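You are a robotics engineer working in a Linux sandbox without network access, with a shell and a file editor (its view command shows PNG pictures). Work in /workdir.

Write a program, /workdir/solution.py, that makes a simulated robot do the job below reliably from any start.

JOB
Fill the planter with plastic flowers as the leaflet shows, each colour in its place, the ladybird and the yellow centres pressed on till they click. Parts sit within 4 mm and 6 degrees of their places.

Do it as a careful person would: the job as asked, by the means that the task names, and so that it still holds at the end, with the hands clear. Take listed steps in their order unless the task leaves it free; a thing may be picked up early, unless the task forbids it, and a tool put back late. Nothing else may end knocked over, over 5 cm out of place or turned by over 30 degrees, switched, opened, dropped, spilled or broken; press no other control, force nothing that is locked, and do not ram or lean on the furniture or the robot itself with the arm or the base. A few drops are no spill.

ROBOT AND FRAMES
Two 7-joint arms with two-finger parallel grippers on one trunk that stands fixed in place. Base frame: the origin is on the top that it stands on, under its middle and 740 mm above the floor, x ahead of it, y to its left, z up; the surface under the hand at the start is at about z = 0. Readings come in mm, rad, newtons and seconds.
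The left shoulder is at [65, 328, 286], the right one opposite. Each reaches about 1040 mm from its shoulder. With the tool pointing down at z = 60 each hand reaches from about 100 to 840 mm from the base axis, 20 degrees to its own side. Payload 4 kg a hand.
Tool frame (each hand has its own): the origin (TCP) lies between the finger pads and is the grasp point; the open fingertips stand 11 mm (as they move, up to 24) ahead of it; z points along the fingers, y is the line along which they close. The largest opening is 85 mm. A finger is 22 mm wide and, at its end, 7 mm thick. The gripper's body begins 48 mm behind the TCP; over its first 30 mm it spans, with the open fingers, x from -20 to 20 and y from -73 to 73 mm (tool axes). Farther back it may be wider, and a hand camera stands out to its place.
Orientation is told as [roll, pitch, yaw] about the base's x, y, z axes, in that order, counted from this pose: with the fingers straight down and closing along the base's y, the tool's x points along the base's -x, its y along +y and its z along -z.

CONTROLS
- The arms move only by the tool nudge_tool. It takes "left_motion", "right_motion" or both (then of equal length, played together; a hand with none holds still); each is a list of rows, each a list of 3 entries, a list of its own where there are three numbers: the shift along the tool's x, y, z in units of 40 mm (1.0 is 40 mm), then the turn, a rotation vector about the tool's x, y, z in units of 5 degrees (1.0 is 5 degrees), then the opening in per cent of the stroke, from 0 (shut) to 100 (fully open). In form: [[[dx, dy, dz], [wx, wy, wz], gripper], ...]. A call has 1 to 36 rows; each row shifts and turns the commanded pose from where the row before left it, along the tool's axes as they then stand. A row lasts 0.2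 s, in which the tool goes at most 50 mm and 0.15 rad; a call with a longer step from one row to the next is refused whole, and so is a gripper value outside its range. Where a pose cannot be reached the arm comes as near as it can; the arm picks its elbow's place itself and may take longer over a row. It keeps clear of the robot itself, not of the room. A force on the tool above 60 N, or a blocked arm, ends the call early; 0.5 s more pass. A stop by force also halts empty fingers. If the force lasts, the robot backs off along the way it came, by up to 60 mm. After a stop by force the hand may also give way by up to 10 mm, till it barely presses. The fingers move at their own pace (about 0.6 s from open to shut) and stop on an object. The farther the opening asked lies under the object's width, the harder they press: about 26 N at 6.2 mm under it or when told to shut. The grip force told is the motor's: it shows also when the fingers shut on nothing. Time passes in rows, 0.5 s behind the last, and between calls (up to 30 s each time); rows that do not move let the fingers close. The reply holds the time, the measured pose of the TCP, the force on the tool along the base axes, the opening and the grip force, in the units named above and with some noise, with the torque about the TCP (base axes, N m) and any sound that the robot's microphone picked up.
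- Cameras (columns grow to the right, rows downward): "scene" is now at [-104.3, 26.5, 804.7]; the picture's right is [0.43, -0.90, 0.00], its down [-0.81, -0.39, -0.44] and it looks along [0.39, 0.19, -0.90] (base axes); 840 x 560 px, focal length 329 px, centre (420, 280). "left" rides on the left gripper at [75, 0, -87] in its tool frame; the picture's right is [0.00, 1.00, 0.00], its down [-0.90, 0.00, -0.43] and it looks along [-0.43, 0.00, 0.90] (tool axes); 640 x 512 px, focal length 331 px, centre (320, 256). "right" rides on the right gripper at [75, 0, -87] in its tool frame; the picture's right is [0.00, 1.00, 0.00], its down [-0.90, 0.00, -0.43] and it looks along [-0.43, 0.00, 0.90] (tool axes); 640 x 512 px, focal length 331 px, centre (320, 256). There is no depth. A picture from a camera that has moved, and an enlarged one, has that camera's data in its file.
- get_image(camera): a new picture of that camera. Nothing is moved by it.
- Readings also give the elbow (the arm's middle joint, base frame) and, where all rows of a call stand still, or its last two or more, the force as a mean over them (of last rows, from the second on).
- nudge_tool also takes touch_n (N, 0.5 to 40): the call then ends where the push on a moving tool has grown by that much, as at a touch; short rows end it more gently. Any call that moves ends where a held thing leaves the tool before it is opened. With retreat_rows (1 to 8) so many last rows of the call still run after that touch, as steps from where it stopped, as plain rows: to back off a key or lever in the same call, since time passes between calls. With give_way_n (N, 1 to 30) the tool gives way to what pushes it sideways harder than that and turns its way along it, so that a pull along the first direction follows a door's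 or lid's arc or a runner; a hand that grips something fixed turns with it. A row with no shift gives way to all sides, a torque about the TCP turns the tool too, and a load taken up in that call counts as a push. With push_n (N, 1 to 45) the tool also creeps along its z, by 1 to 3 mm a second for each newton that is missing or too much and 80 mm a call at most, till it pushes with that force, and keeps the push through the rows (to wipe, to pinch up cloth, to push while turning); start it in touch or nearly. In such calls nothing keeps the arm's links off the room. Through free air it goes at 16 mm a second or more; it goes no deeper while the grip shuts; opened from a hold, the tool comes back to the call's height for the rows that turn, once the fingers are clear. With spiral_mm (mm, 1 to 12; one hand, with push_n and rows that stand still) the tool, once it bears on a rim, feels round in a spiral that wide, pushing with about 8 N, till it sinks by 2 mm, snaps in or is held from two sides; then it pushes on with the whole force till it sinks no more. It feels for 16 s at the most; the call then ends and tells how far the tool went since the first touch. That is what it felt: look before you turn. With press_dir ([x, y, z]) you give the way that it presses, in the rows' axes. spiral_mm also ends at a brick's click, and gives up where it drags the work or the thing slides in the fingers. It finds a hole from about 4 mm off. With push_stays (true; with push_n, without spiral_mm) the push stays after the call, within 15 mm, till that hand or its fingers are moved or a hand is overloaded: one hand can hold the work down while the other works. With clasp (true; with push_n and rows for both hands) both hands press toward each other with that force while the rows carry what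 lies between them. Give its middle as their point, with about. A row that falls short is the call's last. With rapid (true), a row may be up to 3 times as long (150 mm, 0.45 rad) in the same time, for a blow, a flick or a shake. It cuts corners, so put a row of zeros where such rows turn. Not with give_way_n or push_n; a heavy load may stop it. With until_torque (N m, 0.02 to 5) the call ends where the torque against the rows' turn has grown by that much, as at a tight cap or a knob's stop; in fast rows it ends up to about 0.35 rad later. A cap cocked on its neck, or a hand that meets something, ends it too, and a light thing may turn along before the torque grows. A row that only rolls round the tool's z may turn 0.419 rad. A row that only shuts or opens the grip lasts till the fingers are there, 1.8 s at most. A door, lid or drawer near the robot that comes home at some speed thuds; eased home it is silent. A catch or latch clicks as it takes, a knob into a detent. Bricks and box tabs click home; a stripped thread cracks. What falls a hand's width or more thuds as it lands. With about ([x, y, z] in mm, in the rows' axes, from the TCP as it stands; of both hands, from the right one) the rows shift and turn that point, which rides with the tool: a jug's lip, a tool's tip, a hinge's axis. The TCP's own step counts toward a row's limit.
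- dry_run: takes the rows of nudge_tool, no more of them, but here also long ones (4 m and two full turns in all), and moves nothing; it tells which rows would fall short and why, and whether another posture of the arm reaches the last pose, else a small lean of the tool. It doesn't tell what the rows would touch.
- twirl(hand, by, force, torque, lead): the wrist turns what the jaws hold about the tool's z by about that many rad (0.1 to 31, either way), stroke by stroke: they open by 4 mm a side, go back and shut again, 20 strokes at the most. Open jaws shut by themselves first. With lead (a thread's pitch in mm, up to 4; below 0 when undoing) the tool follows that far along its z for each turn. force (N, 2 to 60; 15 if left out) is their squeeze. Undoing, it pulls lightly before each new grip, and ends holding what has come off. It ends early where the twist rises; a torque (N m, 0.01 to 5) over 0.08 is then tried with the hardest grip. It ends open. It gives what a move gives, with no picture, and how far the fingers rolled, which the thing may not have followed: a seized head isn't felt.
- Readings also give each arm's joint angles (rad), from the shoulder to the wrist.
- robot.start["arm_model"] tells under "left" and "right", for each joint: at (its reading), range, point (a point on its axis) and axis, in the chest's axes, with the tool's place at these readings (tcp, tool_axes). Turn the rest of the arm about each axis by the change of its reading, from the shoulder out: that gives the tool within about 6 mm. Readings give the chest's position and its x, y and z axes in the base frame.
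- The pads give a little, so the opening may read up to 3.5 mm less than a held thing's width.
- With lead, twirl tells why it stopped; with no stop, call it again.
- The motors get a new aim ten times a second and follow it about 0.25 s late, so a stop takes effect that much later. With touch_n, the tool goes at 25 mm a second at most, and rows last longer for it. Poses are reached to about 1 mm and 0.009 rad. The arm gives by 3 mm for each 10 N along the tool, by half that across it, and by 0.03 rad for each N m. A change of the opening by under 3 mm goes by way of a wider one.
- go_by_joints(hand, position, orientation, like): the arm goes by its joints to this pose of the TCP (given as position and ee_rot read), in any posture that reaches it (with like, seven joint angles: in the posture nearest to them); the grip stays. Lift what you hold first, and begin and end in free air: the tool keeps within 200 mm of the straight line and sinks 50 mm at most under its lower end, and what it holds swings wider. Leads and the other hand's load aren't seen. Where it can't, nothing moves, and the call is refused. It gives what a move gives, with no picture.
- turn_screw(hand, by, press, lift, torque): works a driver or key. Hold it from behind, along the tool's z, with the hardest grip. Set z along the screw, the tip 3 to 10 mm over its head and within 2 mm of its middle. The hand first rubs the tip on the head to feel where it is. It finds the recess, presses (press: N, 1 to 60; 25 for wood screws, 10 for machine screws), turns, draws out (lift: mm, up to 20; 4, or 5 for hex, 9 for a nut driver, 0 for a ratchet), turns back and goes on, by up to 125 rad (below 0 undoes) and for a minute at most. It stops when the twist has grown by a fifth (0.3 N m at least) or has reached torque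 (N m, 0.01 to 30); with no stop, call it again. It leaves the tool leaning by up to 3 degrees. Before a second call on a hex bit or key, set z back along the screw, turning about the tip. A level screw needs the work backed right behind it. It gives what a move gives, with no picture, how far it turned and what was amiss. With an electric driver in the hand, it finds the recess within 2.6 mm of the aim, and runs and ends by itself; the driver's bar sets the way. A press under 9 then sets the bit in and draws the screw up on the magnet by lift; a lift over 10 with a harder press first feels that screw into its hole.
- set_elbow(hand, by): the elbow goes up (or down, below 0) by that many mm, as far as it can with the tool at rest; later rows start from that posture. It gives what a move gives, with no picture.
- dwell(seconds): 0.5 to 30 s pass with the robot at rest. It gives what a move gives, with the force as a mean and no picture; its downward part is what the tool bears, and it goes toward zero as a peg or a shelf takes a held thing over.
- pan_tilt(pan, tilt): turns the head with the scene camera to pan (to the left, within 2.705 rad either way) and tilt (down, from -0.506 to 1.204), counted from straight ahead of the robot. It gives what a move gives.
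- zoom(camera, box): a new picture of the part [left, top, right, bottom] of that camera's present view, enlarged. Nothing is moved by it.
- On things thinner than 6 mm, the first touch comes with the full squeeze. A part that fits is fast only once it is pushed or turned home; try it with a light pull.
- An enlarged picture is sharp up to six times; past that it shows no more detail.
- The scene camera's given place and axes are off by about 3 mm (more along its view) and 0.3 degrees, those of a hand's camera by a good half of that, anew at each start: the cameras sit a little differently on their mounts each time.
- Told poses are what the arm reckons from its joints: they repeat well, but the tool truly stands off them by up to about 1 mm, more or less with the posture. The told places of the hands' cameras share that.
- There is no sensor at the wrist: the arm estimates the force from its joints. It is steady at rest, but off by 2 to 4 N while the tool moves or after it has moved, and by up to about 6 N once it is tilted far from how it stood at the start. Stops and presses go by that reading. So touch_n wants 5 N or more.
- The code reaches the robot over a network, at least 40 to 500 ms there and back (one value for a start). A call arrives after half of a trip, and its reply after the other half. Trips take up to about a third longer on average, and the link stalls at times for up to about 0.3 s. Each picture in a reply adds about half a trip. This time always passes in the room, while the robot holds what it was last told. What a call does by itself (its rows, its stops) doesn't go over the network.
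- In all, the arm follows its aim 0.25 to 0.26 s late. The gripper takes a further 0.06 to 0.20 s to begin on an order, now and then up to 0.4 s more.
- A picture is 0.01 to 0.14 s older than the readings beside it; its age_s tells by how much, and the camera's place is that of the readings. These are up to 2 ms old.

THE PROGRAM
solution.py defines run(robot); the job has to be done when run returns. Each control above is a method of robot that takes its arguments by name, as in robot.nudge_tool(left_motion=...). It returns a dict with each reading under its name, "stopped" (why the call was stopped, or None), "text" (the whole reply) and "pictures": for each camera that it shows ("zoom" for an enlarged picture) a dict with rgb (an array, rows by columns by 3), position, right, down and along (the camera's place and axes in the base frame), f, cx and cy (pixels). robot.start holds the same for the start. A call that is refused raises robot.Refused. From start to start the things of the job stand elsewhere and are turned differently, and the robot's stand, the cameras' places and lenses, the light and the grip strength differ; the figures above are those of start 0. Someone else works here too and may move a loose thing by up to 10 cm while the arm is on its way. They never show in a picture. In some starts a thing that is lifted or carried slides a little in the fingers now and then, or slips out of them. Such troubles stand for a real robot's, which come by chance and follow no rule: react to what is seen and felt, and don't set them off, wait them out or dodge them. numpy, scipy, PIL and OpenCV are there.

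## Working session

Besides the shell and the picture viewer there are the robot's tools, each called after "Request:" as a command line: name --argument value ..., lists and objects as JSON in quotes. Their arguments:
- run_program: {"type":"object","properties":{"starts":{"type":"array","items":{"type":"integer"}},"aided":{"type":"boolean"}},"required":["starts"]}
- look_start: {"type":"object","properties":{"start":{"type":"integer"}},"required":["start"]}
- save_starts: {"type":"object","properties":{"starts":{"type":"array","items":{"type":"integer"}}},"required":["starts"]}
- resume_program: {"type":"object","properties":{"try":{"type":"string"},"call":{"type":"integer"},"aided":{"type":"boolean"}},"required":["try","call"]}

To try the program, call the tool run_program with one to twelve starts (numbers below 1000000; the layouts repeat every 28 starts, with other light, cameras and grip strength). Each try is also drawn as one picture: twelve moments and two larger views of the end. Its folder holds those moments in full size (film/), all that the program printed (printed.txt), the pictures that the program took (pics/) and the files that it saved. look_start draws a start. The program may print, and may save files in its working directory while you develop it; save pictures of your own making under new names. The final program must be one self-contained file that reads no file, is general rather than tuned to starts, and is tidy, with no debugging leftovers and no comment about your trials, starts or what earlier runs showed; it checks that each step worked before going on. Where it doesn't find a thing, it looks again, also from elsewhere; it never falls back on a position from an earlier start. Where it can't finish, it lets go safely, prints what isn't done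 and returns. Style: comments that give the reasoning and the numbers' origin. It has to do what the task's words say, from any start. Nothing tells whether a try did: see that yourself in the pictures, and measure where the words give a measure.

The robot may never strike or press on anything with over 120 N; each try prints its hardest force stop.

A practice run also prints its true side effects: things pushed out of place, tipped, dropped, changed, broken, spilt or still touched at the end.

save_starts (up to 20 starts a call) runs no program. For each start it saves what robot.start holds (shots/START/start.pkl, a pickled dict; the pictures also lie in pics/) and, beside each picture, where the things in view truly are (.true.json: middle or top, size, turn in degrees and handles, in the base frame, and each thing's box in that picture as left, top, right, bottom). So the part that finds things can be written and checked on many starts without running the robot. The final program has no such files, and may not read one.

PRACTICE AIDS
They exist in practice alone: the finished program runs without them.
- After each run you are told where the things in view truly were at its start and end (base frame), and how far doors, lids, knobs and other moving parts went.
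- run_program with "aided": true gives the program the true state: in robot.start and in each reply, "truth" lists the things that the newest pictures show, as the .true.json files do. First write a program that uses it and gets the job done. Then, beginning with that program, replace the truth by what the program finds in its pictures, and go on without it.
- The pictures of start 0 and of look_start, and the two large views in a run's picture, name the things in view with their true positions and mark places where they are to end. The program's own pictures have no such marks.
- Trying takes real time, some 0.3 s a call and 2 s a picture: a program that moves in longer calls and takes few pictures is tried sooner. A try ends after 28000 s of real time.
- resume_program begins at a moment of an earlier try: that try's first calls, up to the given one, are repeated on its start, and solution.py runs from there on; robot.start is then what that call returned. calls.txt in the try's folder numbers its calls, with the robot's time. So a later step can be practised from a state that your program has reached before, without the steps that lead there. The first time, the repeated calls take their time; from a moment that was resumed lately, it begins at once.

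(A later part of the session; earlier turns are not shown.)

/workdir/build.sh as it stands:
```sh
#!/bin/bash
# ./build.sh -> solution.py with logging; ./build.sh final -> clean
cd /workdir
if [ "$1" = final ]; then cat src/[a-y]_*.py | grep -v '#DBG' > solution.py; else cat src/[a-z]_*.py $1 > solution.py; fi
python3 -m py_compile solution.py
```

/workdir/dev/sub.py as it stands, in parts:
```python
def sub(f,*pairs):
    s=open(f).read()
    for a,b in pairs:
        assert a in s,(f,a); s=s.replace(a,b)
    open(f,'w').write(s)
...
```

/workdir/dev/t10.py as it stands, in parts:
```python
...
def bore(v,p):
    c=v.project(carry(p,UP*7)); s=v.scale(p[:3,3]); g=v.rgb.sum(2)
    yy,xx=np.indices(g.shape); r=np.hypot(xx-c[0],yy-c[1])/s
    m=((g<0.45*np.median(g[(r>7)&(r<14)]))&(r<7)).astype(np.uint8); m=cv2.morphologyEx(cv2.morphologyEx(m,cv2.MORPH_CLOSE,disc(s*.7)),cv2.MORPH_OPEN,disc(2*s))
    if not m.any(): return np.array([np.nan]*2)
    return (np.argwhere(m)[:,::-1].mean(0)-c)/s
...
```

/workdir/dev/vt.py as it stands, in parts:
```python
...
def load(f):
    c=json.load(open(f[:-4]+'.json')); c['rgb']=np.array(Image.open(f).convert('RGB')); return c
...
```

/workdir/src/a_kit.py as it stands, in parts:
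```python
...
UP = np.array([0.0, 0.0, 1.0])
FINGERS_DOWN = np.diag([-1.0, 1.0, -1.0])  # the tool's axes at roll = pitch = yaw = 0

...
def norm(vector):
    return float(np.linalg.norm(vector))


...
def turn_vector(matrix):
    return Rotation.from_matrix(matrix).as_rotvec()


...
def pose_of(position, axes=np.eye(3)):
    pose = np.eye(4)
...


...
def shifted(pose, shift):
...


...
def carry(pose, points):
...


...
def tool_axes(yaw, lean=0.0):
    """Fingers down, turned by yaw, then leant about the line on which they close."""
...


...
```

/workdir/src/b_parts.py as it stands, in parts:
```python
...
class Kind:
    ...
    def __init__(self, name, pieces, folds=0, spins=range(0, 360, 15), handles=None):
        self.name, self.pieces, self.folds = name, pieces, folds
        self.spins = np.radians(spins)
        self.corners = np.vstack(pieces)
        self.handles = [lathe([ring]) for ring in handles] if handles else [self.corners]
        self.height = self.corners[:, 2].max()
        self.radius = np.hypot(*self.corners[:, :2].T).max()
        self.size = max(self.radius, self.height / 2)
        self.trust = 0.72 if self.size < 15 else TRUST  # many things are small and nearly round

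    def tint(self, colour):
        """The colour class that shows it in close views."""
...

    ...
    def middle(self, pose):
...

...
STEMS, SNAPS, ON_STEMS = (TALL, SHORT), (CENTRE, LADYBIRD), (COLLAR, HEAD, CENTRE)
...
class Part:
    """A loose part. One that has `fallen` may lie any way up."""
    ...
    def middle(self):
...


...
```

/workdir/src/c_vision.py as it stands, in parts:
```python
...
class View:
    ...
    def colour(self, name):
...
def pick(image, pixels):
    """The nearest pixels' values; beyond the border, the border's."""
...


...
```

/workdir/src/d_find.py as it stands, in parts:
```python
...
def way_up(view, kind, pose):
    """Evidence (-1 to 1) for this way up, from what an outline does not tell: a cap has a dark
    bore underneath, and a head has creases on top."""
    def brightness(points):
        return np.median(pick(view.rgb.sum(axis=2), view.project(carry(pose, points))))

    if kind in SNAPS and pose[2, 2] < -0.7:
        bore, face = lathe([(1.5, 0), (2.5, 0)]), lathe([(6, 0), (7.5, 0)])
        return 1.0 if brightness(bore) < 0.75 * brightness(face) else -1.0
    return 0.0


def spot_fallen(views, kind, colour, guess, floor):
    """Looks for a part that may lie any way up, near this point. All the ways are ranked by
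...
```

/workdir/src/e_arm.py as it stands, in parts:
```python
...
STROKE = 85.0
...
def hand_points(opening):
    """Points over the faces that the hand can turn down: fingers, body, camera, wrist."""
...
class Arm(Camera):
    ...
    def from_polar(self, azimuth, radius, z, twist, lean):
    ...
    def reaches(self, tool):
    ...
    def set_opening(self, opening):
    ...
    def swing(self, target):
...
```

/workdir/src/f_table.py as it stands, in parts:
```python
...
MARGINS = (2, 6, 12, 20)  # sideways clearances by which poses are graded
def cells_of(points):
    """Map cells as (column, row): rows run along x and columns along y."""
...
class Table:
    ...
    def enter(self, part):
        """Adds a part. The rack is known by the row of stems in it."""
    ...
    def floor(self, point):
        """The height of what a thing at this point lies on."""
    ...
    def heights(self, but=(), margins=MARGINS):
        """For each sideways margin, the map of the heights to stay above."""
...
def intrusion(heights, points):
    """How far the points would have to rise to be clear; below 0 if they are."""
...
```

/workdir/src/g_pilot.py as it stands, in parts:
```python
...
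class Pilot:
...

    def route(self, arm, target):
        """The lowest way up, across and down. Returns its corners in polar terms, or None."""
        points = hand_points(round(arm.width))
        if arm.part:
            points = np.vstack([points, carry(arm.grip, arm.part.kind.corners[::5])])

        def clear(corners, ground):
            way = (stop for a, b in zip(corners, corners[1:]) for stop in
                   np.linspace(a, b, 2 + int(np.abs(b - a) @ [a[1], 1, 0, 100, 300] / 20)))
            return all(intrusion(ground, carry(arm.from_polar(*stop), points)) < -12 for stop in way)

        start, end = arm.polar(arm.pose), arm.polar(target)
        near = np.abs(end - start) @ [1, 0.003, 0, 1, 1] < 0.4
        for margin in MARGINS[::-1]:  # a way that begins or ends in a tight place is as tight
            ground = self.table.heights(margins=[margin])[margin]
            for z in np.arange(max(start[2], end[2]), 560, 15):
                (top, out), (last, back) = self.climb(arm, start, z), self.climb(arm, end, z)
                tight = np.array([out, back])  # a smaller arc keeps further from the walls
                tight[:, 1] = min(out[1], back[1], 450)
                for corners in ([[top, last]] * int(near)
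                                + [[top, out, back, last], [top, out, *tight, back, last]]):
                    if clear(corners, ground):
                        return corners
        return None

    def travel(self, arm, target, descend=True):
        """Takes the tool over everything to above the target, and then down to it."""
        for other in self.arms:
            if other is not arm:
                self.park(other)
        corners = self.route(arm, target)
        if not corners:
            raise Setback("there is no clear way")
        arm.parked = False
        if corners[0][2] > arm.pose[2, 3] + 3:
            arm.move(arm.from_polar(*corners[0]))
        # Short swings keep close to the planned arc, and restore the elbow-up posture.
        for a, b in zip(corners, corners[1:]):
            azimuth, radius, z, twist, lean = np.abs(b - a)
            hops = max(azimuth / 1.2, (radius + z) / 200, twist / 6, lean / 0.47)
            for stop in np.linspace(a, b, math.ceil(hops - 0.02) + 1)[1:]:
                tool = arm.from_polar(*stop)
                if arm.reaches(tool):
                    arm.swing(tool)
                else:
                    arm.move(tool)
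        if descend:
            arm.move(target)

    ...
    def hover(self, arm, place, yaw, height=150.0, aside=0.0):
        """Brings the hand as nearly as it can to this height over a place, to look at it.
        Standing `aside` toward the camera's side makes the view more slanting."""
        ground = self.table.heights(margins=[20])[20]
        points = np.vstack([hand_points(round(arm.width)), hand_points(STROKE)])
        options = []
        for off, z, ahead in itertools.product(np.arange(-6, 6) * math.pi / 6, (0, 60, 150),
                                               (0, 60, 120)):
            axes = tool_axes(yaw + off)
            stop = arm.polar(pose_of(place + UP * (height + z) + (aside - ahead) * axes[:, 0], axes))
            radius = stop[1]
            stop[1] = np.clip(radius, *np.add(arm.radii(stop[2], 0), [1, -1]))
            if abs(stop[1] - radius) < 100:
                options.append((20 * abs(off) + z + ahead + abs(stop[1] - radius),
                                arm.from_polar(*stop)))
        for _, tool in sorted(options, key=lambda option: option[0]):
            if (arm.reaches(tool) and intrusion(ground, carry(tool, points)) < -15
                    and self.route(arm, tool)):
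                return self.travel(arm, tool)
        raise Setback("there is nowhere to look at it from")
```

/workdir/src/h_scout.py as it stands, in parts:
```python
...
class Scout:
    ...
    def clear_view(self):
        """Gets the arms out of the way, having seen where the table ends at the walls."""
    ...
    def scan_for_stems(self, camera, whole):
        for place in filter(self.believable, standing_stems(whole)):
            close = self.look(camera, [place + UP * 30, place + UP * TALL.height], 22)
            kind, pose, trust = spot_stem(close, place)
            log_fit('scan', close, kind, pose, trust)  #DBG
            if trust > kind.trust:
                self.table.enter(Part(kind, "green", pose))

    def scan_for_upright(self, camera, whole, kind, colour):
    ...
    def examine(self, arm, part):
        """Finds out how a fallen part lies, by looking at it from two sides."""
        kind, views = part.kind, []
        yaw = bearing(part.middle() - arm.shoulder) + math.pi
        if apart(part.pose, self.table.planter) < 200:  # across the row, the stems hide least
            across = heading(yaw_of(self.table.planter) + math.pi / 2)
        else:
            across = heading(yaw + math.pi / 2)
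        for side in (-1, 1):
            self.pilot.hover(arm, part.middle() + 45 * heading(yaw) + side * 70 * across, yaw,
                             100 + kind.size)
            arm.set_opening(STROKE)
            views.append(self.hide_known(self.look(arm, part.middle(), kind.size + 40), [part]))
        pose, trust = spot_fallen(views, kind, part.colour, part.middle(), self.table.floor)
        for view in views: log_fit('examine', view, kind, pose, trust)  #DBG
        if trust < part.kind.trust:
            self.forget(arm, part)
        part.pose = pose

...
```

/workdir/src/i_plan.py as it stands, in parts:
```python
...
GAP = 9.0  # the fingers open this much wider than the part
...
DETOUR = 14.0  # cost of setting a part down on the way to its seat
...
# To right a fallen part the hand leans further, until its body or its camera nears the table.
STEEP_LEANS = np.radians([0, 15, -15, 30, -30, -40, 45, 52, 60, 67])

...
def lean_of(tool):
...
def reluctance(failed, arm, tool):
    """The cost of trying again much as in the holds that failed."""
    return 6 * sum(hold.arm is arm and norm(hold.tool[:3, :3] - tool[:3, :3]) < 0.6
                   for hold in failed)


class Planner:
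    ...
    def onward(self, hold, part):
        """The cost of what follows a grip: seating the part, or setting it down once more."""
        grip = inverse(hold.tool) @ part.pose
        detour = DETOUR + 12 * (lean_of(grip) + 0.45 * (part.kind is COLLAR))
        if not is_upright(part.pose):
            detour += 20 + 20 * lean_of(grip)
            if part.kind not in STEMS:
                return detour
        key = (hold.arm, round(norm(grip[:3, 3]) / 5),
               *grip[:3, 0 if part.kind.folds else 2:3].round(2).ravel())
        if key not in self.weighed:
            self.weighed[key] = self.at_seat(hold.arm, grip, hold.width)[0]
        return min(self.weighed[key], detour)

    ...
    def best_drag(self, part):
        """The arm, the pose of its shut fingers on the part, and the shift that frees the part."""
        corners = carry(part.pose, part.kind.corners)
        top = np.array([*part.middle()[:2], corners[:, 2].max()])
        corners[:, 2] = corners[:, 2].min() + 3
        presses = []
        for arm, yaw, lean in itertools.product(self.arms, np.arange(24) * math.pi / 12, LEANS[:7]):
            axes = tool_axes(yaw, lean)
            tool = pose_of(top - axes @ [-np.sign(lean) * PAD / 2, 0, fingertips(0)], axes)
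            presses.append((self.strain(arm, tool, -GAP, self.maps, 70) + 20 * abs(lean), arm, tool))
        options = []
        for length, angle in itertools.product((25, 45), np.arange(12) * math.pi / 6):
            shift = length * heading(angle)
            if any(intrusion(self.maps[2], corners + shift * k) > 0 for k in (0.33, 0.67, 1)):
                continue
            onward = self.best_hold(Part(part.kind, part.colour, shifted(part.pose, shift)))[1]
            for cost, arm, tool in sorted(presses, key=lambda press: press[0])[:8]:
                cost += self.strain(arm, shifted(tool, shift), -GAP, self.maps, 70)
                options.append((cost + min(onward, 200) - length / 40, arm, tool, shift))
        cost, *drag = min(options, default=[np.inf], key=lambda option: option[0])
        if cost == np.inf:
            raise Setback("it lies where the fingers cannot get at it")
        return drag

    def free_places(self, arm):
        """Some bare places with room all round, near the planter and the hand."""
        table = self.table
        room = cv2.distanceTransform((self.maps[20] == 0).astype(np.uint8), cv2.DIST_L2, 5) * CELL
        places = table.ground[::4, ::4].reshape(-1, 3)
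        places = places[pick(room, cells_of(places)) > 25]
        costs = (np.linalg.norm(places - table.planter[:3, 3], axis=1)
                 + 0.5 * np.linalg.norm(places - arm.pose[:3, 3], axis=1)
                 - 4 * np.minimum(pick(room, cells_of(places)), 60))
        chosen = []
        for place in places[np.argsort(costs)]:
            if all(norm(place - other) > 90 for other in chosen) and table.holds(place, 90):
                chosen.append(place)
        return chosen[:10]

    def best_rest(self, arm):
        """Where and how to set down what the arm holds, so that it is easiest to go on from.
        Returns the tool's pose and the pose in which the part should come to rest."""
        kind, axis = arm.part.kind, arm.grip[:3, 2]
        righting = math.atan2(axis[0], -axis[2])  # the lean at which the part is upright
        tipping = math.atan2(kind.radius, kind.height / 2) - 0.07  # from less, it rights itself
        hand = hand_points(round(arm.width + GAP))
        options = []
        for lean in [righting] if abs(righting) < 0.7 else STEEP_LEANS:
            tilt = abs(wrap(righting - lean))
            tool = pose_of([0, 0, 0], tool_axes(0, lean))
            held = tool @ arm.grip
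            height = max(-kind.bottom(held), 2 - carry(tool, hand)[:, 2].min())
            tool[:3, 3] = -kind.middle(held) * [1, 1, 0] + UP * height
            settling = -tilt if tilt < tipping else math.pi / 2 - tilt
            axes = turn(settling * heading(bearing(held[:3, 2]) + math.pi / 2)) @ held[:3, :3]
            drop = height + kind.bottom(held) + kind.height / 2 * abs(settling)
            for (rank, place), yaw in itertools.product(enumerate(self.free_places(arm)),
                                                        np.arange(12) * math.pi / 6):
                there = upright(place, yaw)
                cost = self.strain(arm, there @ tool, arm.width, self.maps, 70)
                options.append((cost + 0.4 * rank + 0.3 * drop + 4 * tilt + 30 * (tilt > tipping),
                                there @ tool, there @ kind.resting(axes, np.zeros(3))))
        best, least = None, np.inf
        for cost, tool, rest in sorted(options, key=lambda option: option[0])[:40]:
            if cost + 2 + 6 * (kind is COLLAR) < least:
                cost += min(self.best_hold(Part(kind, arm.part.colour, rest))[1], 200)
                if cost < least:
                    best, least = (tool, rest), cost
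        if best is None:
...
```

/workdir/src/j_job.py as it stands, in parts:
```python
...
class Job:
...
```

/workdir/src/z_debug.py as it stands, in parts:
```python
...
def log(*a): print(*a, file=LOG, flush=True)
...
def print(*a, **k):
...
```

View /workdir/runs/021_start8/map_031.png

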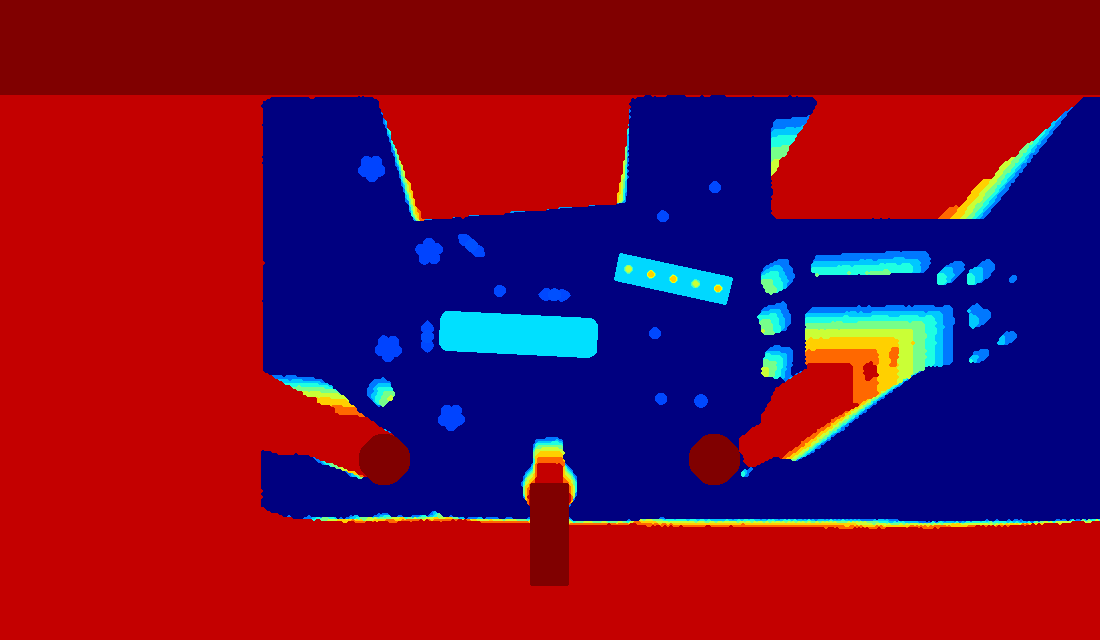

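```bash
cd /workdir && cat > /tmp/e1.py <<'EOF'
exec(open('/workdir/dev/sub.py').read())
sub('src/g_pilot.py',
('''    def route(self, arm, target):
''','''    def route(self, arm, target, maps):
'''),
('''        for margin in MARGINS[::-1]:  # a way that begins or ends in a tight place is as tight
            ground = self.table.heights(margins=[margin])[margin]
            for z in np.arange(max(start[2], end[2]), 560, 15):
''','''        # A way that begins or ends in a tight place is as tight. And whatever the map says of
        # the place where the hand is, it can rise from there.
        for margin, unchecked in [(margin, 0) for margin in MARGINS[::-1]] + [(MARGINS[0], 1)]:
            for z in np.arange(max(start[2] + 90 * unchecked, end[2]), 560, 15):
'''),
('''                for corners in ([[top, last]] * int(near)
                                + [[top, out, back, last], [top, out, *tight, back, last]]):
                    if clear(corners, ground):
''','''                for corners in ([[top, top, last]] * int(near)
                                + [[top, out, back, last], [top, out, *tight, back, last]]):
                    if clear(corners[unchecked:], maps[margin]):
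'''),
('''        corners = self.route(arm, target)
''','''        corners = self.route(arm, target, self.table.heights())
'''),
('''        ground = self.table.heights(margins=[20])[20]
        points = np.vstack([hand_points(round(arm.width)), hand_points(STROKE)])
''','''        maps = self.table.heights()
        points = np.vstack([hand_points(round(arm.width)), hand_points(STROKE)])
'''),
('''            if (arm.reaches(tool) and intrusion(ground, carry(tool, points)) < -15
                    and self.route(arm, tool)):
''','''            if (arm.reaches(tool) and intrusion(maps[20], carry(tool, points)) < -15
                    and self.route(arm, tool, maps)):
'''))
sub('src/b_parts.py',
('''        self.trust = 0.72''','''        self.tipping = math.atan2(self.radius, self.height / 2)  # from less tilt, it falls back
        self.trust = 0.72'''))
sub('src/i_plan.py',
('''    return 6 * sum(hold.arm is arm and norm(hold.tool[:3, :3] - tool[:3, :3]) < 0.6
                   for hold in failed)
''','''    alike = sum(hold.arm is arm and norm(hold.tool[:3, :3] - tool[:3, :3]) < 0.6 for hold in failed)
    return 2 * (4 ** alike - 1)
'''),
('''[0, 15, -15, 30, -30, -40, 45, 52, 60, 67]''','''[0, 15, -15, 30, -30, -40, 45, -48, 52, -55, 60, 67]'''),
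('''            detour += 20 + 20 * lean_of(grip)
            if part.kind not in STEMS:
                return detour
''','''            detour += 20 + 20 * lean_of(grip)
            if part.kind not in STEMS:  # leaning the other way rights it by up to 0.9 rad more
                return detour + DETOUR * (lean_of(grip) - 0.9 > part.kind.tipping)
'''),
('''        places = places[pick(room, cells_of(places)) > 25]
''','''        places = places[(pick(room, cells_of(places)) > 25) & (places[:, 0] > 170)]
'''),
('''        """Some bare places with room all round, near the planter and the hand."""''',
'''        """Some bare places well ahead of the robot, near the planter and the hand."""'''),
('''        tipping = math.atan2(kind.radius, kind.height / 2) - 0.07  # from less, it rights itself
''',''),
('''        hand = hand_points(round(arm.width + GAP))
        options = []
        for lean in [righting]''','''        hand, places = hand_points(round(arm.width + GAP)), self.free_places(arm)
        options = []
        for lean in [righting]'''),
('''            settling = -tilt if tilt < tipping else math.pi / 2 - tilt
''','''            # It ends upright, on its side or upside down; near a balance, expect the worse.
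            quarters = (tilt + 0.07 > kind.tipping) + (tilt + 0.07 > math.pi - kind.tipping)
            settling = quarters * math.pi / 2 - tilt
'''),
('''            for (rank, place), yaw in itertools.product(enumerate(self.free_places(arm)),
                                                        np.arange(12) * math.pi / 6):
''','''            for (rank, place), yaw in itertools.product(enumerate(places), CLOCK):
'''),
('''30 * (tilt > tipping),''','''30 * quarters,'''),
('''itertools.product((25, 45), np.arange(12) * math.pi / 6)''','''itertools.product((25, 45), CLOCK)'''))
sub('src/a_kit.py',
('''FINGERS_DOWN = np''','''CLOCK = np.arange(-6, 6) * math.pi / 6  # twelve directions all round
FINGERS_DOWN = np'''))
sub('src/g_pilot.py',
('''itertools.product(np.arange(-6, 6) * math.pi / 6, (0, 60, 150),
                                               (0, 60, 120)):''','''itertools.product(CLOCK, (0, 60, 150), (0, 60, 120)):'''))
sub('src/h_scout.py',
('''            if trust > kind.trust:
                self.table.enter(Part(kind, "green", pose))
''','''            # Seen along its length, a stem that lies on the table looks much like one that stands.
            astray = self.table.rack is not None and not self.table.floor(place)
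            if trust > kind.trust + 0.2 * astray:
                self.table.enter(Part(kind, "green", pose))
'''),
('''        pose, trust = spot_fallen(views, kind, part.colour, part.middle(), self.table.floor)
        for view''','''        areas = [view.colour(kind.tint(part.colour)).mean() for view in views]
        views = [view for view, area in zip(views, areas) if area >= 0.3 * max(areas)]  # not hidden
        pose, trust = spot_fallen(views, kind, part.colour, part.middle(), self.table.floor)
        for view'''))
sub('src/d_find.py',
('''    """Evidence (-1 to 1) for this way up, from what an outline does not tell: a cap has a dark
    bore underneath, and a head has creases on top."""''','''    """Evidence (-1 to 1) for this way up: a cap that lies upside down shows its dark bore."""'''))
EOF
python3 /tmp/e1.py && ./build.sh && echo ok
```

```text
ok
```

Request:
run_program --starts '[4,10]' --aided true

```text
start 4: the program ran to its end; ended at 1710 s after 950 calls; force stops 0; side effects: none; picture: runs/022_start4/film.png
truly, at the start (base frame, mm): marbled planter middle [213.0, -39.0, 24.0], turned -143.0 degrees; tall stem middle [485.0, -336.0, 78.0], turned -90.0 degrees; flower head middle [380.0, 395.0, 6.0], turned 87.0 degrees; leaf collar middle [274.0, 314.0, 7.0], turned -95.0 degrees; short stem middle [485.0, -428.0, 58.0], turned -90.0 degrees; flower head middle [447.0, -67.0, 6.0], turned 74.0 degrees; tall stem middle [485.0, -382.0, 78.0], turned -90.0 degrees; flower head middle [496.0, 361.0, 6.0], turned -95.0 degrees; leaf collar middle [134.0, 248.0, 7.0], turned 55.0 degrees; short stem middle [485.0, -290.0, 58.0], turned -90.0 degrees; flower head middle [219.0, 209.0, 6.0], turned 114.0 degrees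; tall stem middle [485.0, -474.0, 78.0], turned -90.0 degrees; flower head middle [436.0, 195.0, 6.0], turned 53.0 degrees; leaf collar middle [501.0, 278.0, 7.0], turned 64.0 degrees; flower centre middle [148.0, -255.0, 7.0], turned 176.0 degrees; flower centre middle [44.0, -248.0, 7.0], turned -70.0 degrees
truly, at the end (base frame, mm): marbled planter middle [213.0, -39.0, 24.0], turned -143.0 degrees; tall stem middle [314.0, 26.0, 84.0], turned -69.0 degrees; flower head middle [314.0, 28.0, 143.0], turned 73.0 degrees; leaf collar middle [219.0, -47.0, 77.0], turned -142.0 degrees; short stem middle [171.0, -84.0, 64.0], turned -28.0 degrees; flower head middle [267.0, -13.0, 103.0], turned -71.0 degrees; tall stem middle [219.0, -47.0, 84.0], turned -19.0 degrees; flower head middle [217.0, -49.0, 143.0], turned -143.0 degrees; leaf collar middle [314.0, 26.0, 77.0], turned -142.0 degrees; short stem middle [266.0, -11.0, 64.0], turned 97.0 degrees; flower head middle [172.0, -81.0, 103.0], turned 74.0 degrees; tall stem middle [123.0, -120.0, 84.0], turned -36.0 degrees; flower head middle [125.0, -122.0, 143.0], turned -70.0 degrees; leaf collar middle [123.0, -120.0, 77.0], turned -143.0 degrees; flower centre middle [314.0, 26.0, 156.0], turned 123.0 degrees; flower centre middle [44.0, -248.0, 7.0], turned -70.0 degrees
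Not done: yellow centre of flower 5

start 10: the program ran to its end; ended at 1540 s after 932 calls; force stops 0; side effects: none; picture: runs/022_start10/film.png
truly, at the start (base frame, mm): marbled planter middle [176.0, 193.0, 24.0], turned -4.0 degrees; tall stem middle [456.0, -45.0, 78.0], turned -91.0 degrees; flower head middle [380.0, 468.0, 6.0], turned 147.0 degrees; leaf collar middle [448.0, 525.0, 7.0], turned 80.0 degrees; short stem middle [455.0, -137.0, 58.0], turned -91.0 degrees; flower head middle [395.0, 118.0, 6.0], turned 42.0 degrees; tall stem middle [455.0, -91.0, 78.0], turned -91.0 degrees; flower head middle [469.0, 449.0, 6.0], turned 166.0 degrees; leaf collar middle [626.0, 418.0, 7.0], turned 44.0 degrees; short stem middle [457.0, 1.0, 58.0], turned -91.0 degrees; tall stem middle [454.0, -183.0, 78.0], turned -91.0 degrees; flower head middle [491.0, 288.0, 6.0], turned -109.0 degrees; leaf collar middle [288.0, 297.0, 7.0], turned -158.0 degrees; flower centre middle [300.0, 56.0, 7.0], turned 101.0 degrees; flower centre middle [177.0, -166.0, 7.0], turned -15.0 degrees; flower centre middle [352.0, 53.0, 7.0], turned 158.0 degrees
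truly, at the end (base frame, mm): marbled planter middle [176.0, 193.0, 24.0], turned -4.0 degrees; tall stem middle [57.0, 210.0, 84.0], turned 71.0 degrees; flower head middle [57.0, 212.0, 143.0], turned 68.0 degrees; leaf collar middle [176.0, 203.0, 77.0], turned 176.0 degrees; short stem middle [236.0, 199.0, 64.0], turned 71.0 degrees; flower head middle [118.0, 204.0, 103.0], turned -76.0 degrees; tall stem middle [177.0, 203.0, 84.0], turned -94.0 degrees; flower head middle [469.0, 449.0, 6.0], turned 166.0 degrees; leaf collar middle [297.0, 195.0, 77.0], turned -4.0 degrees; short stem middle [117.0, 206.0, 64.0], turned 116.0 degrees; flower head middle [234.0, 197.0, 103.0], turned -148.0 degrees; tall stem middle [297.0, 195.0, 84.0], turned -36.0 degrees; flower head middle [491.0, 288.0, 6.0], turned -109.0 degrees; leaf collar middle [57.0, 210.0, 77.0], turned -3.0 degrees; flower centre middle [236.0, 199.0, 116.0], turned 158.0 degrees; flower centre middle [177.0, -166.0, 7.0], turned -15.0 degrees
Not done: yellow centre of flower 1, purple head of flower 3, yellow centre of flower 3, p
```

```bash
cd /workdir && for s in 4 10; do echo == $s; grep 'PRINT\|DROPPED\|CORRECT\|SET DOWN\|DRAG' runs/022_start$s/log.txt | uniq -c | cut -c1-150; grep 'real time' runs/022_start$s/log.txt; done
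```

```text
== 4
      1 PRINT The green short stem of flower 4: it is no longer between the pads.
      1 SET DOWN [ 275.99 -139.98    0.  ] yaw -45.2 tilt 0.0 [-11.   1.]
      1 CORRECT teal leaf collar of flower 1
      1 SET DOWN [180.01  83.99   0.02] yaw 29.0 tilt 0.1 [-54.  15.]
      1 PRINT The teal leaf collar of flower 3: it is no longer where it was seen.
      1 PRINT The yellow centre of flower 3: the left arm did not arrive (None).
     14 PRINT The yellow centre of flower 5: the left arm did not arrive (None).
      1 PRINT Not done: yellow centre of flower 5
real time 1406.8161499500275
== 10
      1 PRINT The red head of flower 1: there is no clear way.
      1 SET DOWN [227.99 308.01   0.05] yaw -61.0 tilt 0.1 [ 23. -20.]
      1 PRINT The red head of flower 1: it is no longer where it was seen.
      1 PRINT The red head of flower 1: there is no clear way.
      1 PRINT The red head of flower 1: the right arm did not arrive (None).
      1 SET DOWN [180.    67.99   0.04] yaw 17.4 tilt 0.1 [-57. -26.]
      1 PRINT The yellow centre of flower 1: the right arm did not arrive (None).
      1 SET DOWN [212.01 308.     0.01] yaw 89.9 tilt 0.0 [13.  0.]
      1 PRINT The yellow centre of flower 1: the right arm found no way (it found no way there; nothing moved).
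      1 SET DOWN [180.03  68.     0.04] yaw 90.2 tilt 0.0 [17.  0.]
      1 PRINT The yellow centre of flower 1: the right arm found no way (it found no way there; nothing moved).
      1 SET DOWN [180.03  68.     0.04] yaw 90.1 tilt 0.0 [17.  0.]
      1 PRINT The yellow centre of flower 1: the right arm found no way (it found no way there; nothing moved).
      1 SET DOWN [180.03  68.     0.04] yaw 90.0 tilt 0.0 [17.  0.]
      1 PRINT The yellow centre of flower 1: the right arm found no way (it found no way there; nothing moved).
      1 SET DOWN [180.03  68.     0.04] yaw 89.9 tilt 0.0 [17.  0.]
      1 PRINT The yellow centre of flower 1: the right arm found no way (it found no way there; nothing moved).
      1 SET DOWN [180.03  68.     0.04] yaw 90.3 tilt 0.0 [17. -0.]
      1 PRINT The yellow centre of flower 1: the right arm found no way (it found no way there; nothing moved).
      1 SET DOWN [180.03  68.     0.04] yaw 90.2 tilt 0.0 [17. -0.]
      1 PRINT The yellow centre of flower 1: the right arm found no way (it found no way there; nothing moved).
      1 SET DOWN [180.03  68.     0.04] yaw 89.9 tilt 0.0 [17. -0.]
      1 PRINT The yellow centre of flower 1: the right arm found no way (it found no way there; nothing moved).
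      1 SET DOWN [180.03  68.     0.04] yaw 90.1 tilt 0.0 [17. -0.]
      1 PRINT The yellow centre of flower 1: the right arm found no way (it found no way there; nothing moved).
      1 SET DOWN [180.01  67.97   0.04] yaw 30.3 tilt 0.0 [-43.  -0.]
      1 PRINT The yellow centre of flower 1: the right arm found no way (it found no way there; nothing moved).
      1 SET DOWN [180.01  68.     0.01] yaw 90.1 tilt 0.0 [17. -0.]
      1 PRINT The yellow centre of flower 1: the right arm found no way (it found no way there; nothing moved).
      1 SET DOWN [180.  68.   0.] yaw 90.2 tilt 0.0 [17. -0.]
      1 PRINT The yellow centre of flower 1: the right arm found no way (it found no way there; nothing moved).
      1 SET DOWN [179.98  68.     0.02] yaw 89.8 tilt 0.0 [17. -0.]
      1 PRINT The yellow centre of flower 1: the right arm found no way (it found no way there; nothing moved).
      1 SET DOWN [180.  68.   0.] yaw 89.9 tilt 0.0 [17.  0.]
      1 PRINT Not done: yellow centre of flower 1, purple head of flower 3, yellow centre of flower 3, pink head of flower 5, yellow centre of flower 
real time 1392.0242745876312
```

```bash
cd /workdir && grep -B9 -m3 'did not arrive' runs/022_start4/log.txt | cut -c1-200; echo; echo ======; grep -B7 -m5 'did not arrive\|found no way\|no clear way' runs/022_start10/log.txt | cut -c1-200
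```

```text
  . l 1082.8 hover>travel>move [42.2, -125.2, 159.2] [0.0, -0.004, 1.571] F [1.8, -1.3, -0.6] w 57.2 0.0 q3 -0.033  
#186 sight centre [  44.81 -247.54    0.04] yaw 0.0 tilt 0.0 share 0.93
choose left [-142.  -20.] cost 7.1
  . l 1085.3 attempt>grasp>set_opening>rest [42.2, -125.0, 159.1] [0.0, -0.004, 1.571] F [1.7, -1.7, -1.3] w 27.2 0.1 q3 -0.033  
  . l 1088.7 grasp>travel>move [42.1, -124.1, 444.5] [0.002, -0.002, 1.573] F [2.3, 0.6, -3.1] w 27.2 0.0 q3 -0.028  
  . l 1096.7 work_through>attempt>grasp>travel>swing [44.8, -189.3, 444.4] [0.003, 0.0, -0.928] F [3.0, -0.7, -1.5] w 27.2 0.1 q3 -0.093  
  . l 1098.8 work_through>attempt>grasp>travel>swing [42.2, -244.3, 443.6] [-0.001, -0.346, -1.047] F [0.2, 0.3, -1.8] w 27.2 0.1 q3 -0.084  
  . l 1100.2 grasp>travel>move [42.9, -243.4, 336.0] [-0.002, -0.347, -1.049] F [0.6, -2.0, -2.6] w 27.2 0.0 q3 -0.066  
  . l 1101.1 grasp>travel>move [42.8, -243.6, 336.2] [-0.002, -0.347, -1.049] F [0.7, -2.0, -2.9] w 27.2 0.2 q3 -0.066  
PRINT The yellow centre of flower 3: the left arm did not arrive (None).
--
  . l 1192.7 hover>travel>move [-15.2, -143.5, 159.4] [0.004, 0.0, 2.093] F [2.8, -0.7, -0.7] w 56.8 0.1 q3 -0.033  
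#204 sight centre [  43.83 -248.69    0.06] yaw 0.0 tilt 0.0 share 1.00
choose left [-142.  -20.] cost 13.2
  . l 1195.2 attempt>grasp>set_opening>rest [-15.0, -143.4, 159.6] [0.004, 0.0, 2.093] F [2.8, -0.7, -0.8] w 26.8 0.0 q3 -0.033  
  . l 1198.6 grasp>travel>move [-13.2, -141.8, 444.6] [0.005, 0.002, 2.093] F [2.0, -1.1, -2.4] w 26.8 0.1 q3 -0.016  
  . l 1208.4 work_through>attempt>grasp>travel>swing [43.8, -189.2, 444.3] [0.001, -0.002, -0.937] F [3.0, -0.6, -0.7] w 26.8 0.1 q3 -0.087  
  . l 1210.5 work_through>attempt>grasp>travel>swing [41.6, -245.2, 444.2] [-0.003, -0.348, -1.049] F [2.4, 0.8, -1.3] w 26.8 0.0 q3 -0.077  
  . l 1211.9 grasp>travel>move [41.8, -245.1, 341.5] [-0.003, -0.348, -1.049] F [1.6, -0.1, -0.8] w 26.8 0.2 q3 -0.059  
  . l 1212.8 grasp>travel>move [41.8, -245.1, 341.9] [-0.003, -0.348, -1.049] F [1.1, -0.1, -1.0] w 26.8 0.0 q3 -0.061  
PRINT The yellow centre of flower 5: the left arm did not arrive (None).
--
  . l 1230.1 hover>travel>move [-16.5, -144.9, 159.3] [0.002, 0.002, 2.089] F [2.5, 0.4, -0.4] w 26.8 0.1 q3 -0.037  
#205 sight centre [  43.92 -248.55    0.07] yaw 0.0 tilt 0.0 share 1.00
choose left [-142.  -20.] cost 37.2
  . l 1232.2 attempt>grasp>set_opening>rest [-16.5, -144.8, 159.1] [0.002, 0.002, 2.089] F [2.0, -0.3, -1.0] w 26.8 0.1 q3 -0.037  
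  . l 1235.7 grasp>travel>move [-15.9, -143.9, 443.9] [0.003, 0.004, 2.091] F [2.3, -1.6, -2.3] w 26.8 0.0 q3 -0.066  
  . l 1245.6 work_through>attempt>grasp>travel>swing [44.2, -189.6, 443.7] [-0.002, 0.002, -0.932] F [1.9, -0.6, -2.6] w 26.8 0.1 q3 -0.08  
  . l 1247.6 work_through>attempt>grasp>travel>swing [41.8, -244.3, 444.0] [0.003, -0.345, -1.047] F [0.8, 1.1, -1.6] w 26.8 0.1 q3 -0.066  
  . l 1249.1 grasp>travel>move [42.2, -244.4, 341.0] [0.003, -0.347, -1.047] F [0.8, -1.2, -1.6] w 26.8 0.0 q3 -0.052  
  . l 1249.9 grasp>travel>move [42.2, -244.5, 341.1] [0.002, -0.345, -1.047] F [1.0, -1.2, -1.6] w 26.8 0.2 q3 -0.052  
PRINT The yellow centre of flower 5: the left arm did not arrive (None).

======
#149 sight head [381.18 467.47  -0.39] yaw 3.1 tilt 0.0 share 0.82
  . l 828.8 attempt>grasp>move [382.8, 471.2, 52.8] [0.002, -0.349, -1.513] F [0.2, 0.1, -0.2] w 56.4 0.1 q3 -0.023  
  . l 830.7 work_through>attempt>grasp [382.5, 470.4, 25.5] [0.002, -0.349, -1.513] F [-2.4, 0.2, 1.6] w 56.4 0.1 q3 -0.038  
  . l 832.2 attempt>grasp>set_opening>rest [382.4, 470.4, 25.6] [0.002, -0.349, -1.513] F [-1.0, 0.9, 1.4] w 47.6 23.4 q3 -0.038  
grip [ 6.2  -1.56 25.4 ] 47.6
#150 hold head [381.51 467.83  -0.1 ] yaw 2.4 tilt 0.9 share 0.87
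  . l 834.4 work_through>attempt>move [382.1, 470.0, 55.8] [0.002, -0.349, -1.513] F [-0.9, -0.3, -1.9] w 47.6 23.6 q3 -0.017  
PRINT The red head of flower 1: there is no clear way.
--
#154 examine head [161.63 311.11   0.  ] yaw 6.9 tilt 0.0 share 0.72
  . r 918.2 hover>travel>move [278.4, 317.4, 156.7] [0.0, 0.0, -0.16] F [0.6, -1.2, -1.8] w 85.1 0.0 q3 -0.063  
  . r 920.3 attempt>approach>hover>travel>swing [265.4, 250.0, 156.9] [0.005, 0.0, -0.529] F [-0.1, -0.4, -1.0] w 85.1 0.0 q3 -0.014  
  . r 921.2 hover>travel>move [265.3, 250.1, 156.7] [0.003, 0.0, -0.527] F [-0.3, -1.4, -1.1] w 85.1 0.2 q3 -0.014  
#155 sight head [162.16 310.29  -0.04] yaw 10.8 tilt 0.0 share 0.86
choose right [-48. -10.] cost 4.6
  . r 923.6 attempt>grasp>set_opening>rest [265.3, 250.1, 156.7] [0.003, 0.0, -0.527] F [-0.8, -0.7, -0.8] w 56.4 0.1 q3 -0.014  
PRINT The red head of flower 1: there is no clear way.
--
  . r 987.5 put>travel>move [165.7, 311.3, 292.8] [-0.002, -0.456, 3.02] F [0.6, -2.6, 0.4] w 48.3 23.6 q3 -0.035  
  . r 989.1 work_through>attempt>put>travel>swing [144.7, 239.8, 370.7] [0.002, -0.223, 3.126] F [-0.4, -2.1, -0.5] w 48.3 23.7 q3 0.042  
  . r 990.7 work_through>attempt>put>travel>swing [143.2, 172.9, 449.4] [-0.002, -0.002, -3.059] F [-0.9, -1.1, -1.6] w 48.3 23.5 q3 -0.003  
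  . r 993.0 work_through>attempt>put>travel>swing [-12.6, 174.6, 448.3] [0.0, 0.002, 3.018] F [0.0, -0.8, -0.5] w 48.3 23.1 q3 0.01  
  . r 995.1 work_through>attempt>put>travel>swing [-17.1, 209.6, 449.2] [-0.005, -0.456, 2.78] F [-1.0, -1.6, -0.9] w 48.3 23.8 q3 -0.058  
  . r 997.6 put>travel>move [-17.4, 210.5, 226.6] [-0.002, -0.454, 2.78] F [0.9, -1.8, 0.9] w 48.3 23.3 q3 -0.07  
  . r 998.4 put>travel>move [-17.5, 210.6, 227.0] [-0.004, -0.454, 2.782] F [0.9, -1.4, 0.1] w 48.3 24.2 q3 -0.068  
PRINT The red head of flower 1: the right arm did not arrive (None).
--
#174 hold centre [108.48 208.95 181.26] yaw -138.4 tilt 0.0 share 0.94
   in hand [-0.06  0.02 -0.05] yaw -0.0 tilt 0.0 slid 0.1 share 0.94 17.7
#175 planter  [176.07 192.81   0.  ] yaw -3.2 tilt 0.0 share 0.98
  . r 1129.7 attempt>put>move [108.8, 208.7, 208.7] [-0.002, -0.002, 0.726] F [0.7, -1.9, 0.0] w 17.7 23.8 q3 0.028  
#176 tip tall stem [ 56.53 209.64  12.  ] yaw 0.0 tilt 0.0 share 0.98
  . r 1131.0 attempt>put>move [86.8, 209.3, 208.2] [0.0, 0.0, 0.733] F [0.2, -0.9, 0.3] w 17.7 23.9 q3 0.016  
  . r 1131.9 attempt>put>move [86.9, 209.4, 208.5] [0.0, 0.0, 0.733] F [0.0, -0.8, 0.5] w 17.7 24.2 q3 0.016  
PRINT The yellow centre of flower 1: the right arm did not arrive (None).
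--
grip [ 0.04  0.01 26.1 ] 17.7
#179 hold centre [210.1  308.94   0.25] yaw 90.0 tilt 0.0 share 1.00
  . r 1167.0 work_through>attempt>move [211.3, 308.9, 56.3] [-0.003, 0.002, -1.576] F [-1.1, -1.6, -1.1] w 17.7 23.7 q3 -0.024  
  . r 1170.3 put>travel>move [212.7, 308.8, 207.5] [-0.003, 0.0, -1.576] F [0.6, -1.6, -0.8] w 17.7 24.0 q3 -0.033  
  . r 1172.7 work_through>attempt>put>travel>swing [188.9, 208.0, 208.6] [-0.002, 0.002, -1.576] F [0.5, -0.9, -1.2] w 17.7 23.7 q3 -0.028  
  . r 1174.5 work_through>attempt>put>travel>swing [165.0, 107.5, 208.3] [-0.002, 0.002, -1.576] F [-0.2, -2.6, -1.8] w 17.7 24.4 q3 -0.052  
  . r 1183.2 work_through>attempt>put>travel>swing [13.6, 117.1, 207.9] [-0.003, -0.001, 2.297] F [-0.5, -1.4, -1.7] w 17.7 23.8 q3 0.03  
PRINT The yellow centre of flower 1: the right arm found no way (it found no way there; nothing moved).
```

```bash
cd /workdir && ls runs/022_start4/film | head -20; python3 - <<'EOF'
import pickle,numpy as np
s=pickle.load(open('/workdir/shots/4/start.pkl','rb'))
m=s['arm_model']['right']
for k in m: print(k,np.round(m[k],2).tolist())
print(s['chest position'])
EOF
grep -n 'nudge' runs/022_start4/calls.txt | tail -3 | cut -c1-300
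```

```text
00_0s.png
01_45s.png
02_103s.png
03_176s.png
04_276s.png
05_428s.png
06_656s.png
07_816s.png
08_1007s.png
09_1246s.png
10_1545s.png
11_1710s.png
at [-0.63, 0.58, -1.34, 1.46, 0.56, 1.54, 2.45]
range [[-3.05, 3.05], [-2.2, 2.2], [-3.05, 3.05], [0.03, 2.53], [-3.05, 3.05], [-2.04, 2.04], [-3.05, 3.05]]
point [[60.0, -330.0, -128.3], [56.8, -334.3, 0.0], [145.8, -407.2, 176.3], [235.2, -470.8, 355.9], [392.5, -333.9, 352.6], [474.1, -266.4, 349.2], [474.1, -266.1, 181.7]]
axis [[0.0, 0.0, 1.0], [0.59, 0.81, 0.0], [-0.44, 0.32, -0.84], [-0.53, 0.66, 0.53], [-0.77, -0.64, 0.03], [-0.64, 0.77, -0.0], [-0.0, -0.0, 1.0]]
939:939 1690.8 s nudge_tool
940:940 1691.7 s nudge_tool
941:941 1693.4 s nudge_toolTraceback (most recent call last):
  File "<stdin>", line 4, in <module>
    return _wrapfunc(a, 'round', decimals=decimals, out=out)
    return _wrapit(obj, method, *args, **kwds)
    result = getattr(arr, method)(*args, **kwds)
numpy._core._exceptions._UFuncOutputCastingError: Cannot cast ufunc 'multiply' output from dtype('float64') to dtype('bool') with casting rule 'same_kind'
```

View /workdir/runs/022_start4/film.png

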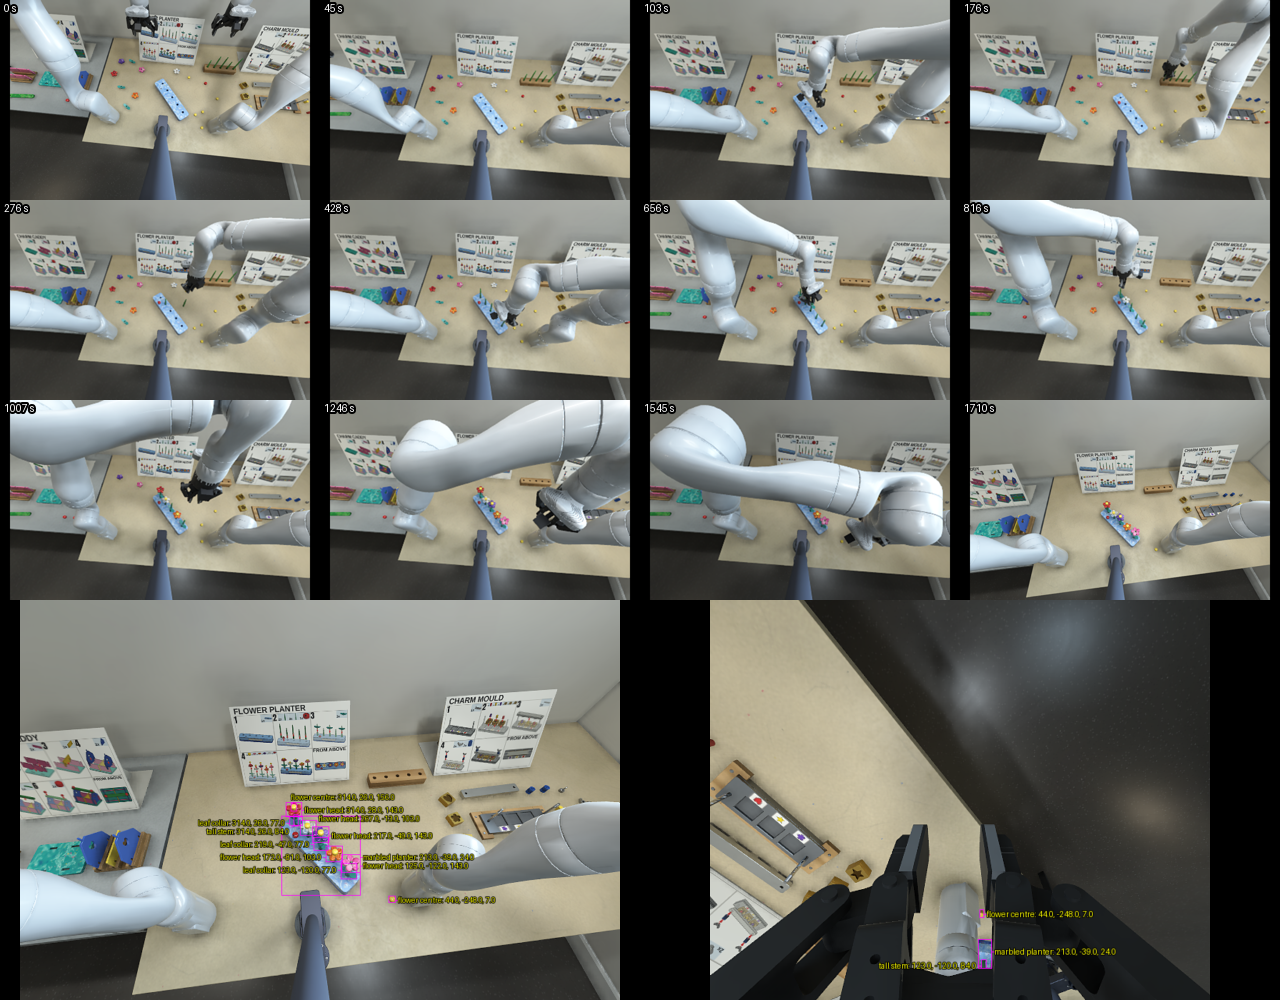

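```bash
cd /workdir && awk '$2>1096 && $2<1102' runs/022_start4/calls.txt; cat > exp/dry.py <<'EOF'

def rows_to(arm, poses):
    rows, at = [], arm.aim
    for p in poses:
        rows.append([(at[:3, :3].T @ (p[:3, 3] - at[:3, 3]) / 40).tolist(), (np.degrees(turn_vector(at[:3, :3].T @ p[:3, :3])) / 5).tolist(), 100 * arm.opening / STROKE]); at = p
    return rows
def dry(arm, poses):
    r = arm.robot.dry_run(**{arm.name + '_motion': rows_to(arm, poses)})
    return r
def run(robot):
    job = Job(robot); job.scout.clear_view()
    L, R = job.arms
    L.set_opening(27); R.set_opening(27)
    t = pose_of([42, -244, 444], tool_axes(-1.047, -0.346))
    for st in ([1.0, 450, 444, 0, 0], [0, 450, 444, 0, 0], [-1.2, 500, 444, -2, 0]): L.swing(L.from_polar(*st))
    L.swing(t)
    t0 = time.time()
    r = dry(L, [shifted(t, UP * -z) for z in range(20, 420, 20)])
    log(time.time() - t0, {k: v for k, v in r.items() if k != 'pictures'})
    for st in ([-1.2, 500, 444, -2, 0], [0, 450, 444, 0, 0], [1, 450, 444, 0, 0], [2.2, 450, 444, 0, 0]): L.swing(L.from_polar(*st))
    for st in ([-1.0, 450, 444, 0, 0], [0, 450, 444, 0, 0], [1.2, 500, 444, 2, 0]): R.swing(R.from_polar(*st))
    t = pose_of([120, 209, 208], tool_axes(0.726, 0)); R.swing(t)
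    r = dry(R, [shifted(t, [-x, 0, 0]) for x in range(10, 100, 10)])
    log({k: v for k, v in r.items() if k != 'pictures'})
EOF
./build.sh exp/dry.py
```

```text
708 1096.7 s go_by_joints
709 1098.8 s go_by_joints
710 1100.2 s nudge_tool
711 1101.1 s nudge_tool
```

Request:
run_program --starts '[4]' --aided true

```text
start 4: the program ran to its end; ended at 75 s after 24 calls; force stops 0; side effects: none; picture: runs/023_start4/film.png
truly, at the start (base frame, mm): marbled planter middle [213.0, -39.0, 24.0], turned -143.0 degrees; tall stem middle [485.0, -336.0, 78.0], turned -90.0 degrees; flower head middle [380.0, 395.0, 6.0], turned 87.0 degrees; leaf collar middle [274.0, 314.0, 7.0], turned -95.0 degrees; short stem middle [485.0, -428.0, 58.0], turned -90.0 degrees; flower head middle [447.0, -67.0, 6.0], turned 74.0 degrees; tall stem middle [485.0, -382.0, 78.0], turned -90.0 degrees; flower head middle [496.0, 361.0, 6.0], turned -95.0 degrees; leaf collar middle [134.0, 248.0, 7.0], turned 55.0 degrees; short stem middle [485.0, -290.0, 58.0], turned -90.0 degrees; flower head middle [219.0, 209.0, 6.0], turned 114.0 degrees; tall stem middle [485.0, -474.0, 78.0], turned -90.0 degrees; flower head middle [436.0, 195.0, 6.0], turned 53.0 degrees; leaf collar middle [501.0, 278.0, 7.0], turned 64.0 degrees; flower centre middle [148.0, -255.0, 7.0], turned 176.0 degrees; flower centre middle [44.0, -248.0, 7.0], turned -70.0 degrees
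truly, at the end (base frame, mm): marbled planter middle [213.0, -39.0, 24.0], turned -143.0 degrees; flower head middle [380.0, 395.0, 6.0], turned 87.0 degrees; leaf collar middle [274.0, 314.0, 7.0], turned -95.0 degrees; short stem middle [485.0, -428.0, 58.0], turned -90.0 degrees; flower head middle [447.0, -67.0, 6.0], turned 74.0 degrees; tall stem middle [485.0, -382.0, 78.0], turned -90.0 degrees; flower head middle [496.0, 361.0, 6.0], turned -95.0 degrees; leaf collar middle [134.0, 248.0, 7.0], turned 55.0 degrees; flower head middle [219.0, 209.0, 6.0], turned 114.0 degrees; tall stem middle [485.0, -474.0, 78.0], turned -90.0 degrees; flower head middle [436.0, 195.0, 6.0], turned 53.0 degrees; leaf collar middle [501.0, 278.0, 7.0], turned 64.0 degrees; flower centre middle [148.0, -255.0, 7.0], turned 176.0 degrees; flower centre middle [44.0, -248.0, 7.0], turned -70.0 degrees; flower centre middle [124.0, -207.0, 7.0], turned -92.0 degrees; flower centre middle [401.0, -162.0, 7.0], turned 2.0 degrees
```

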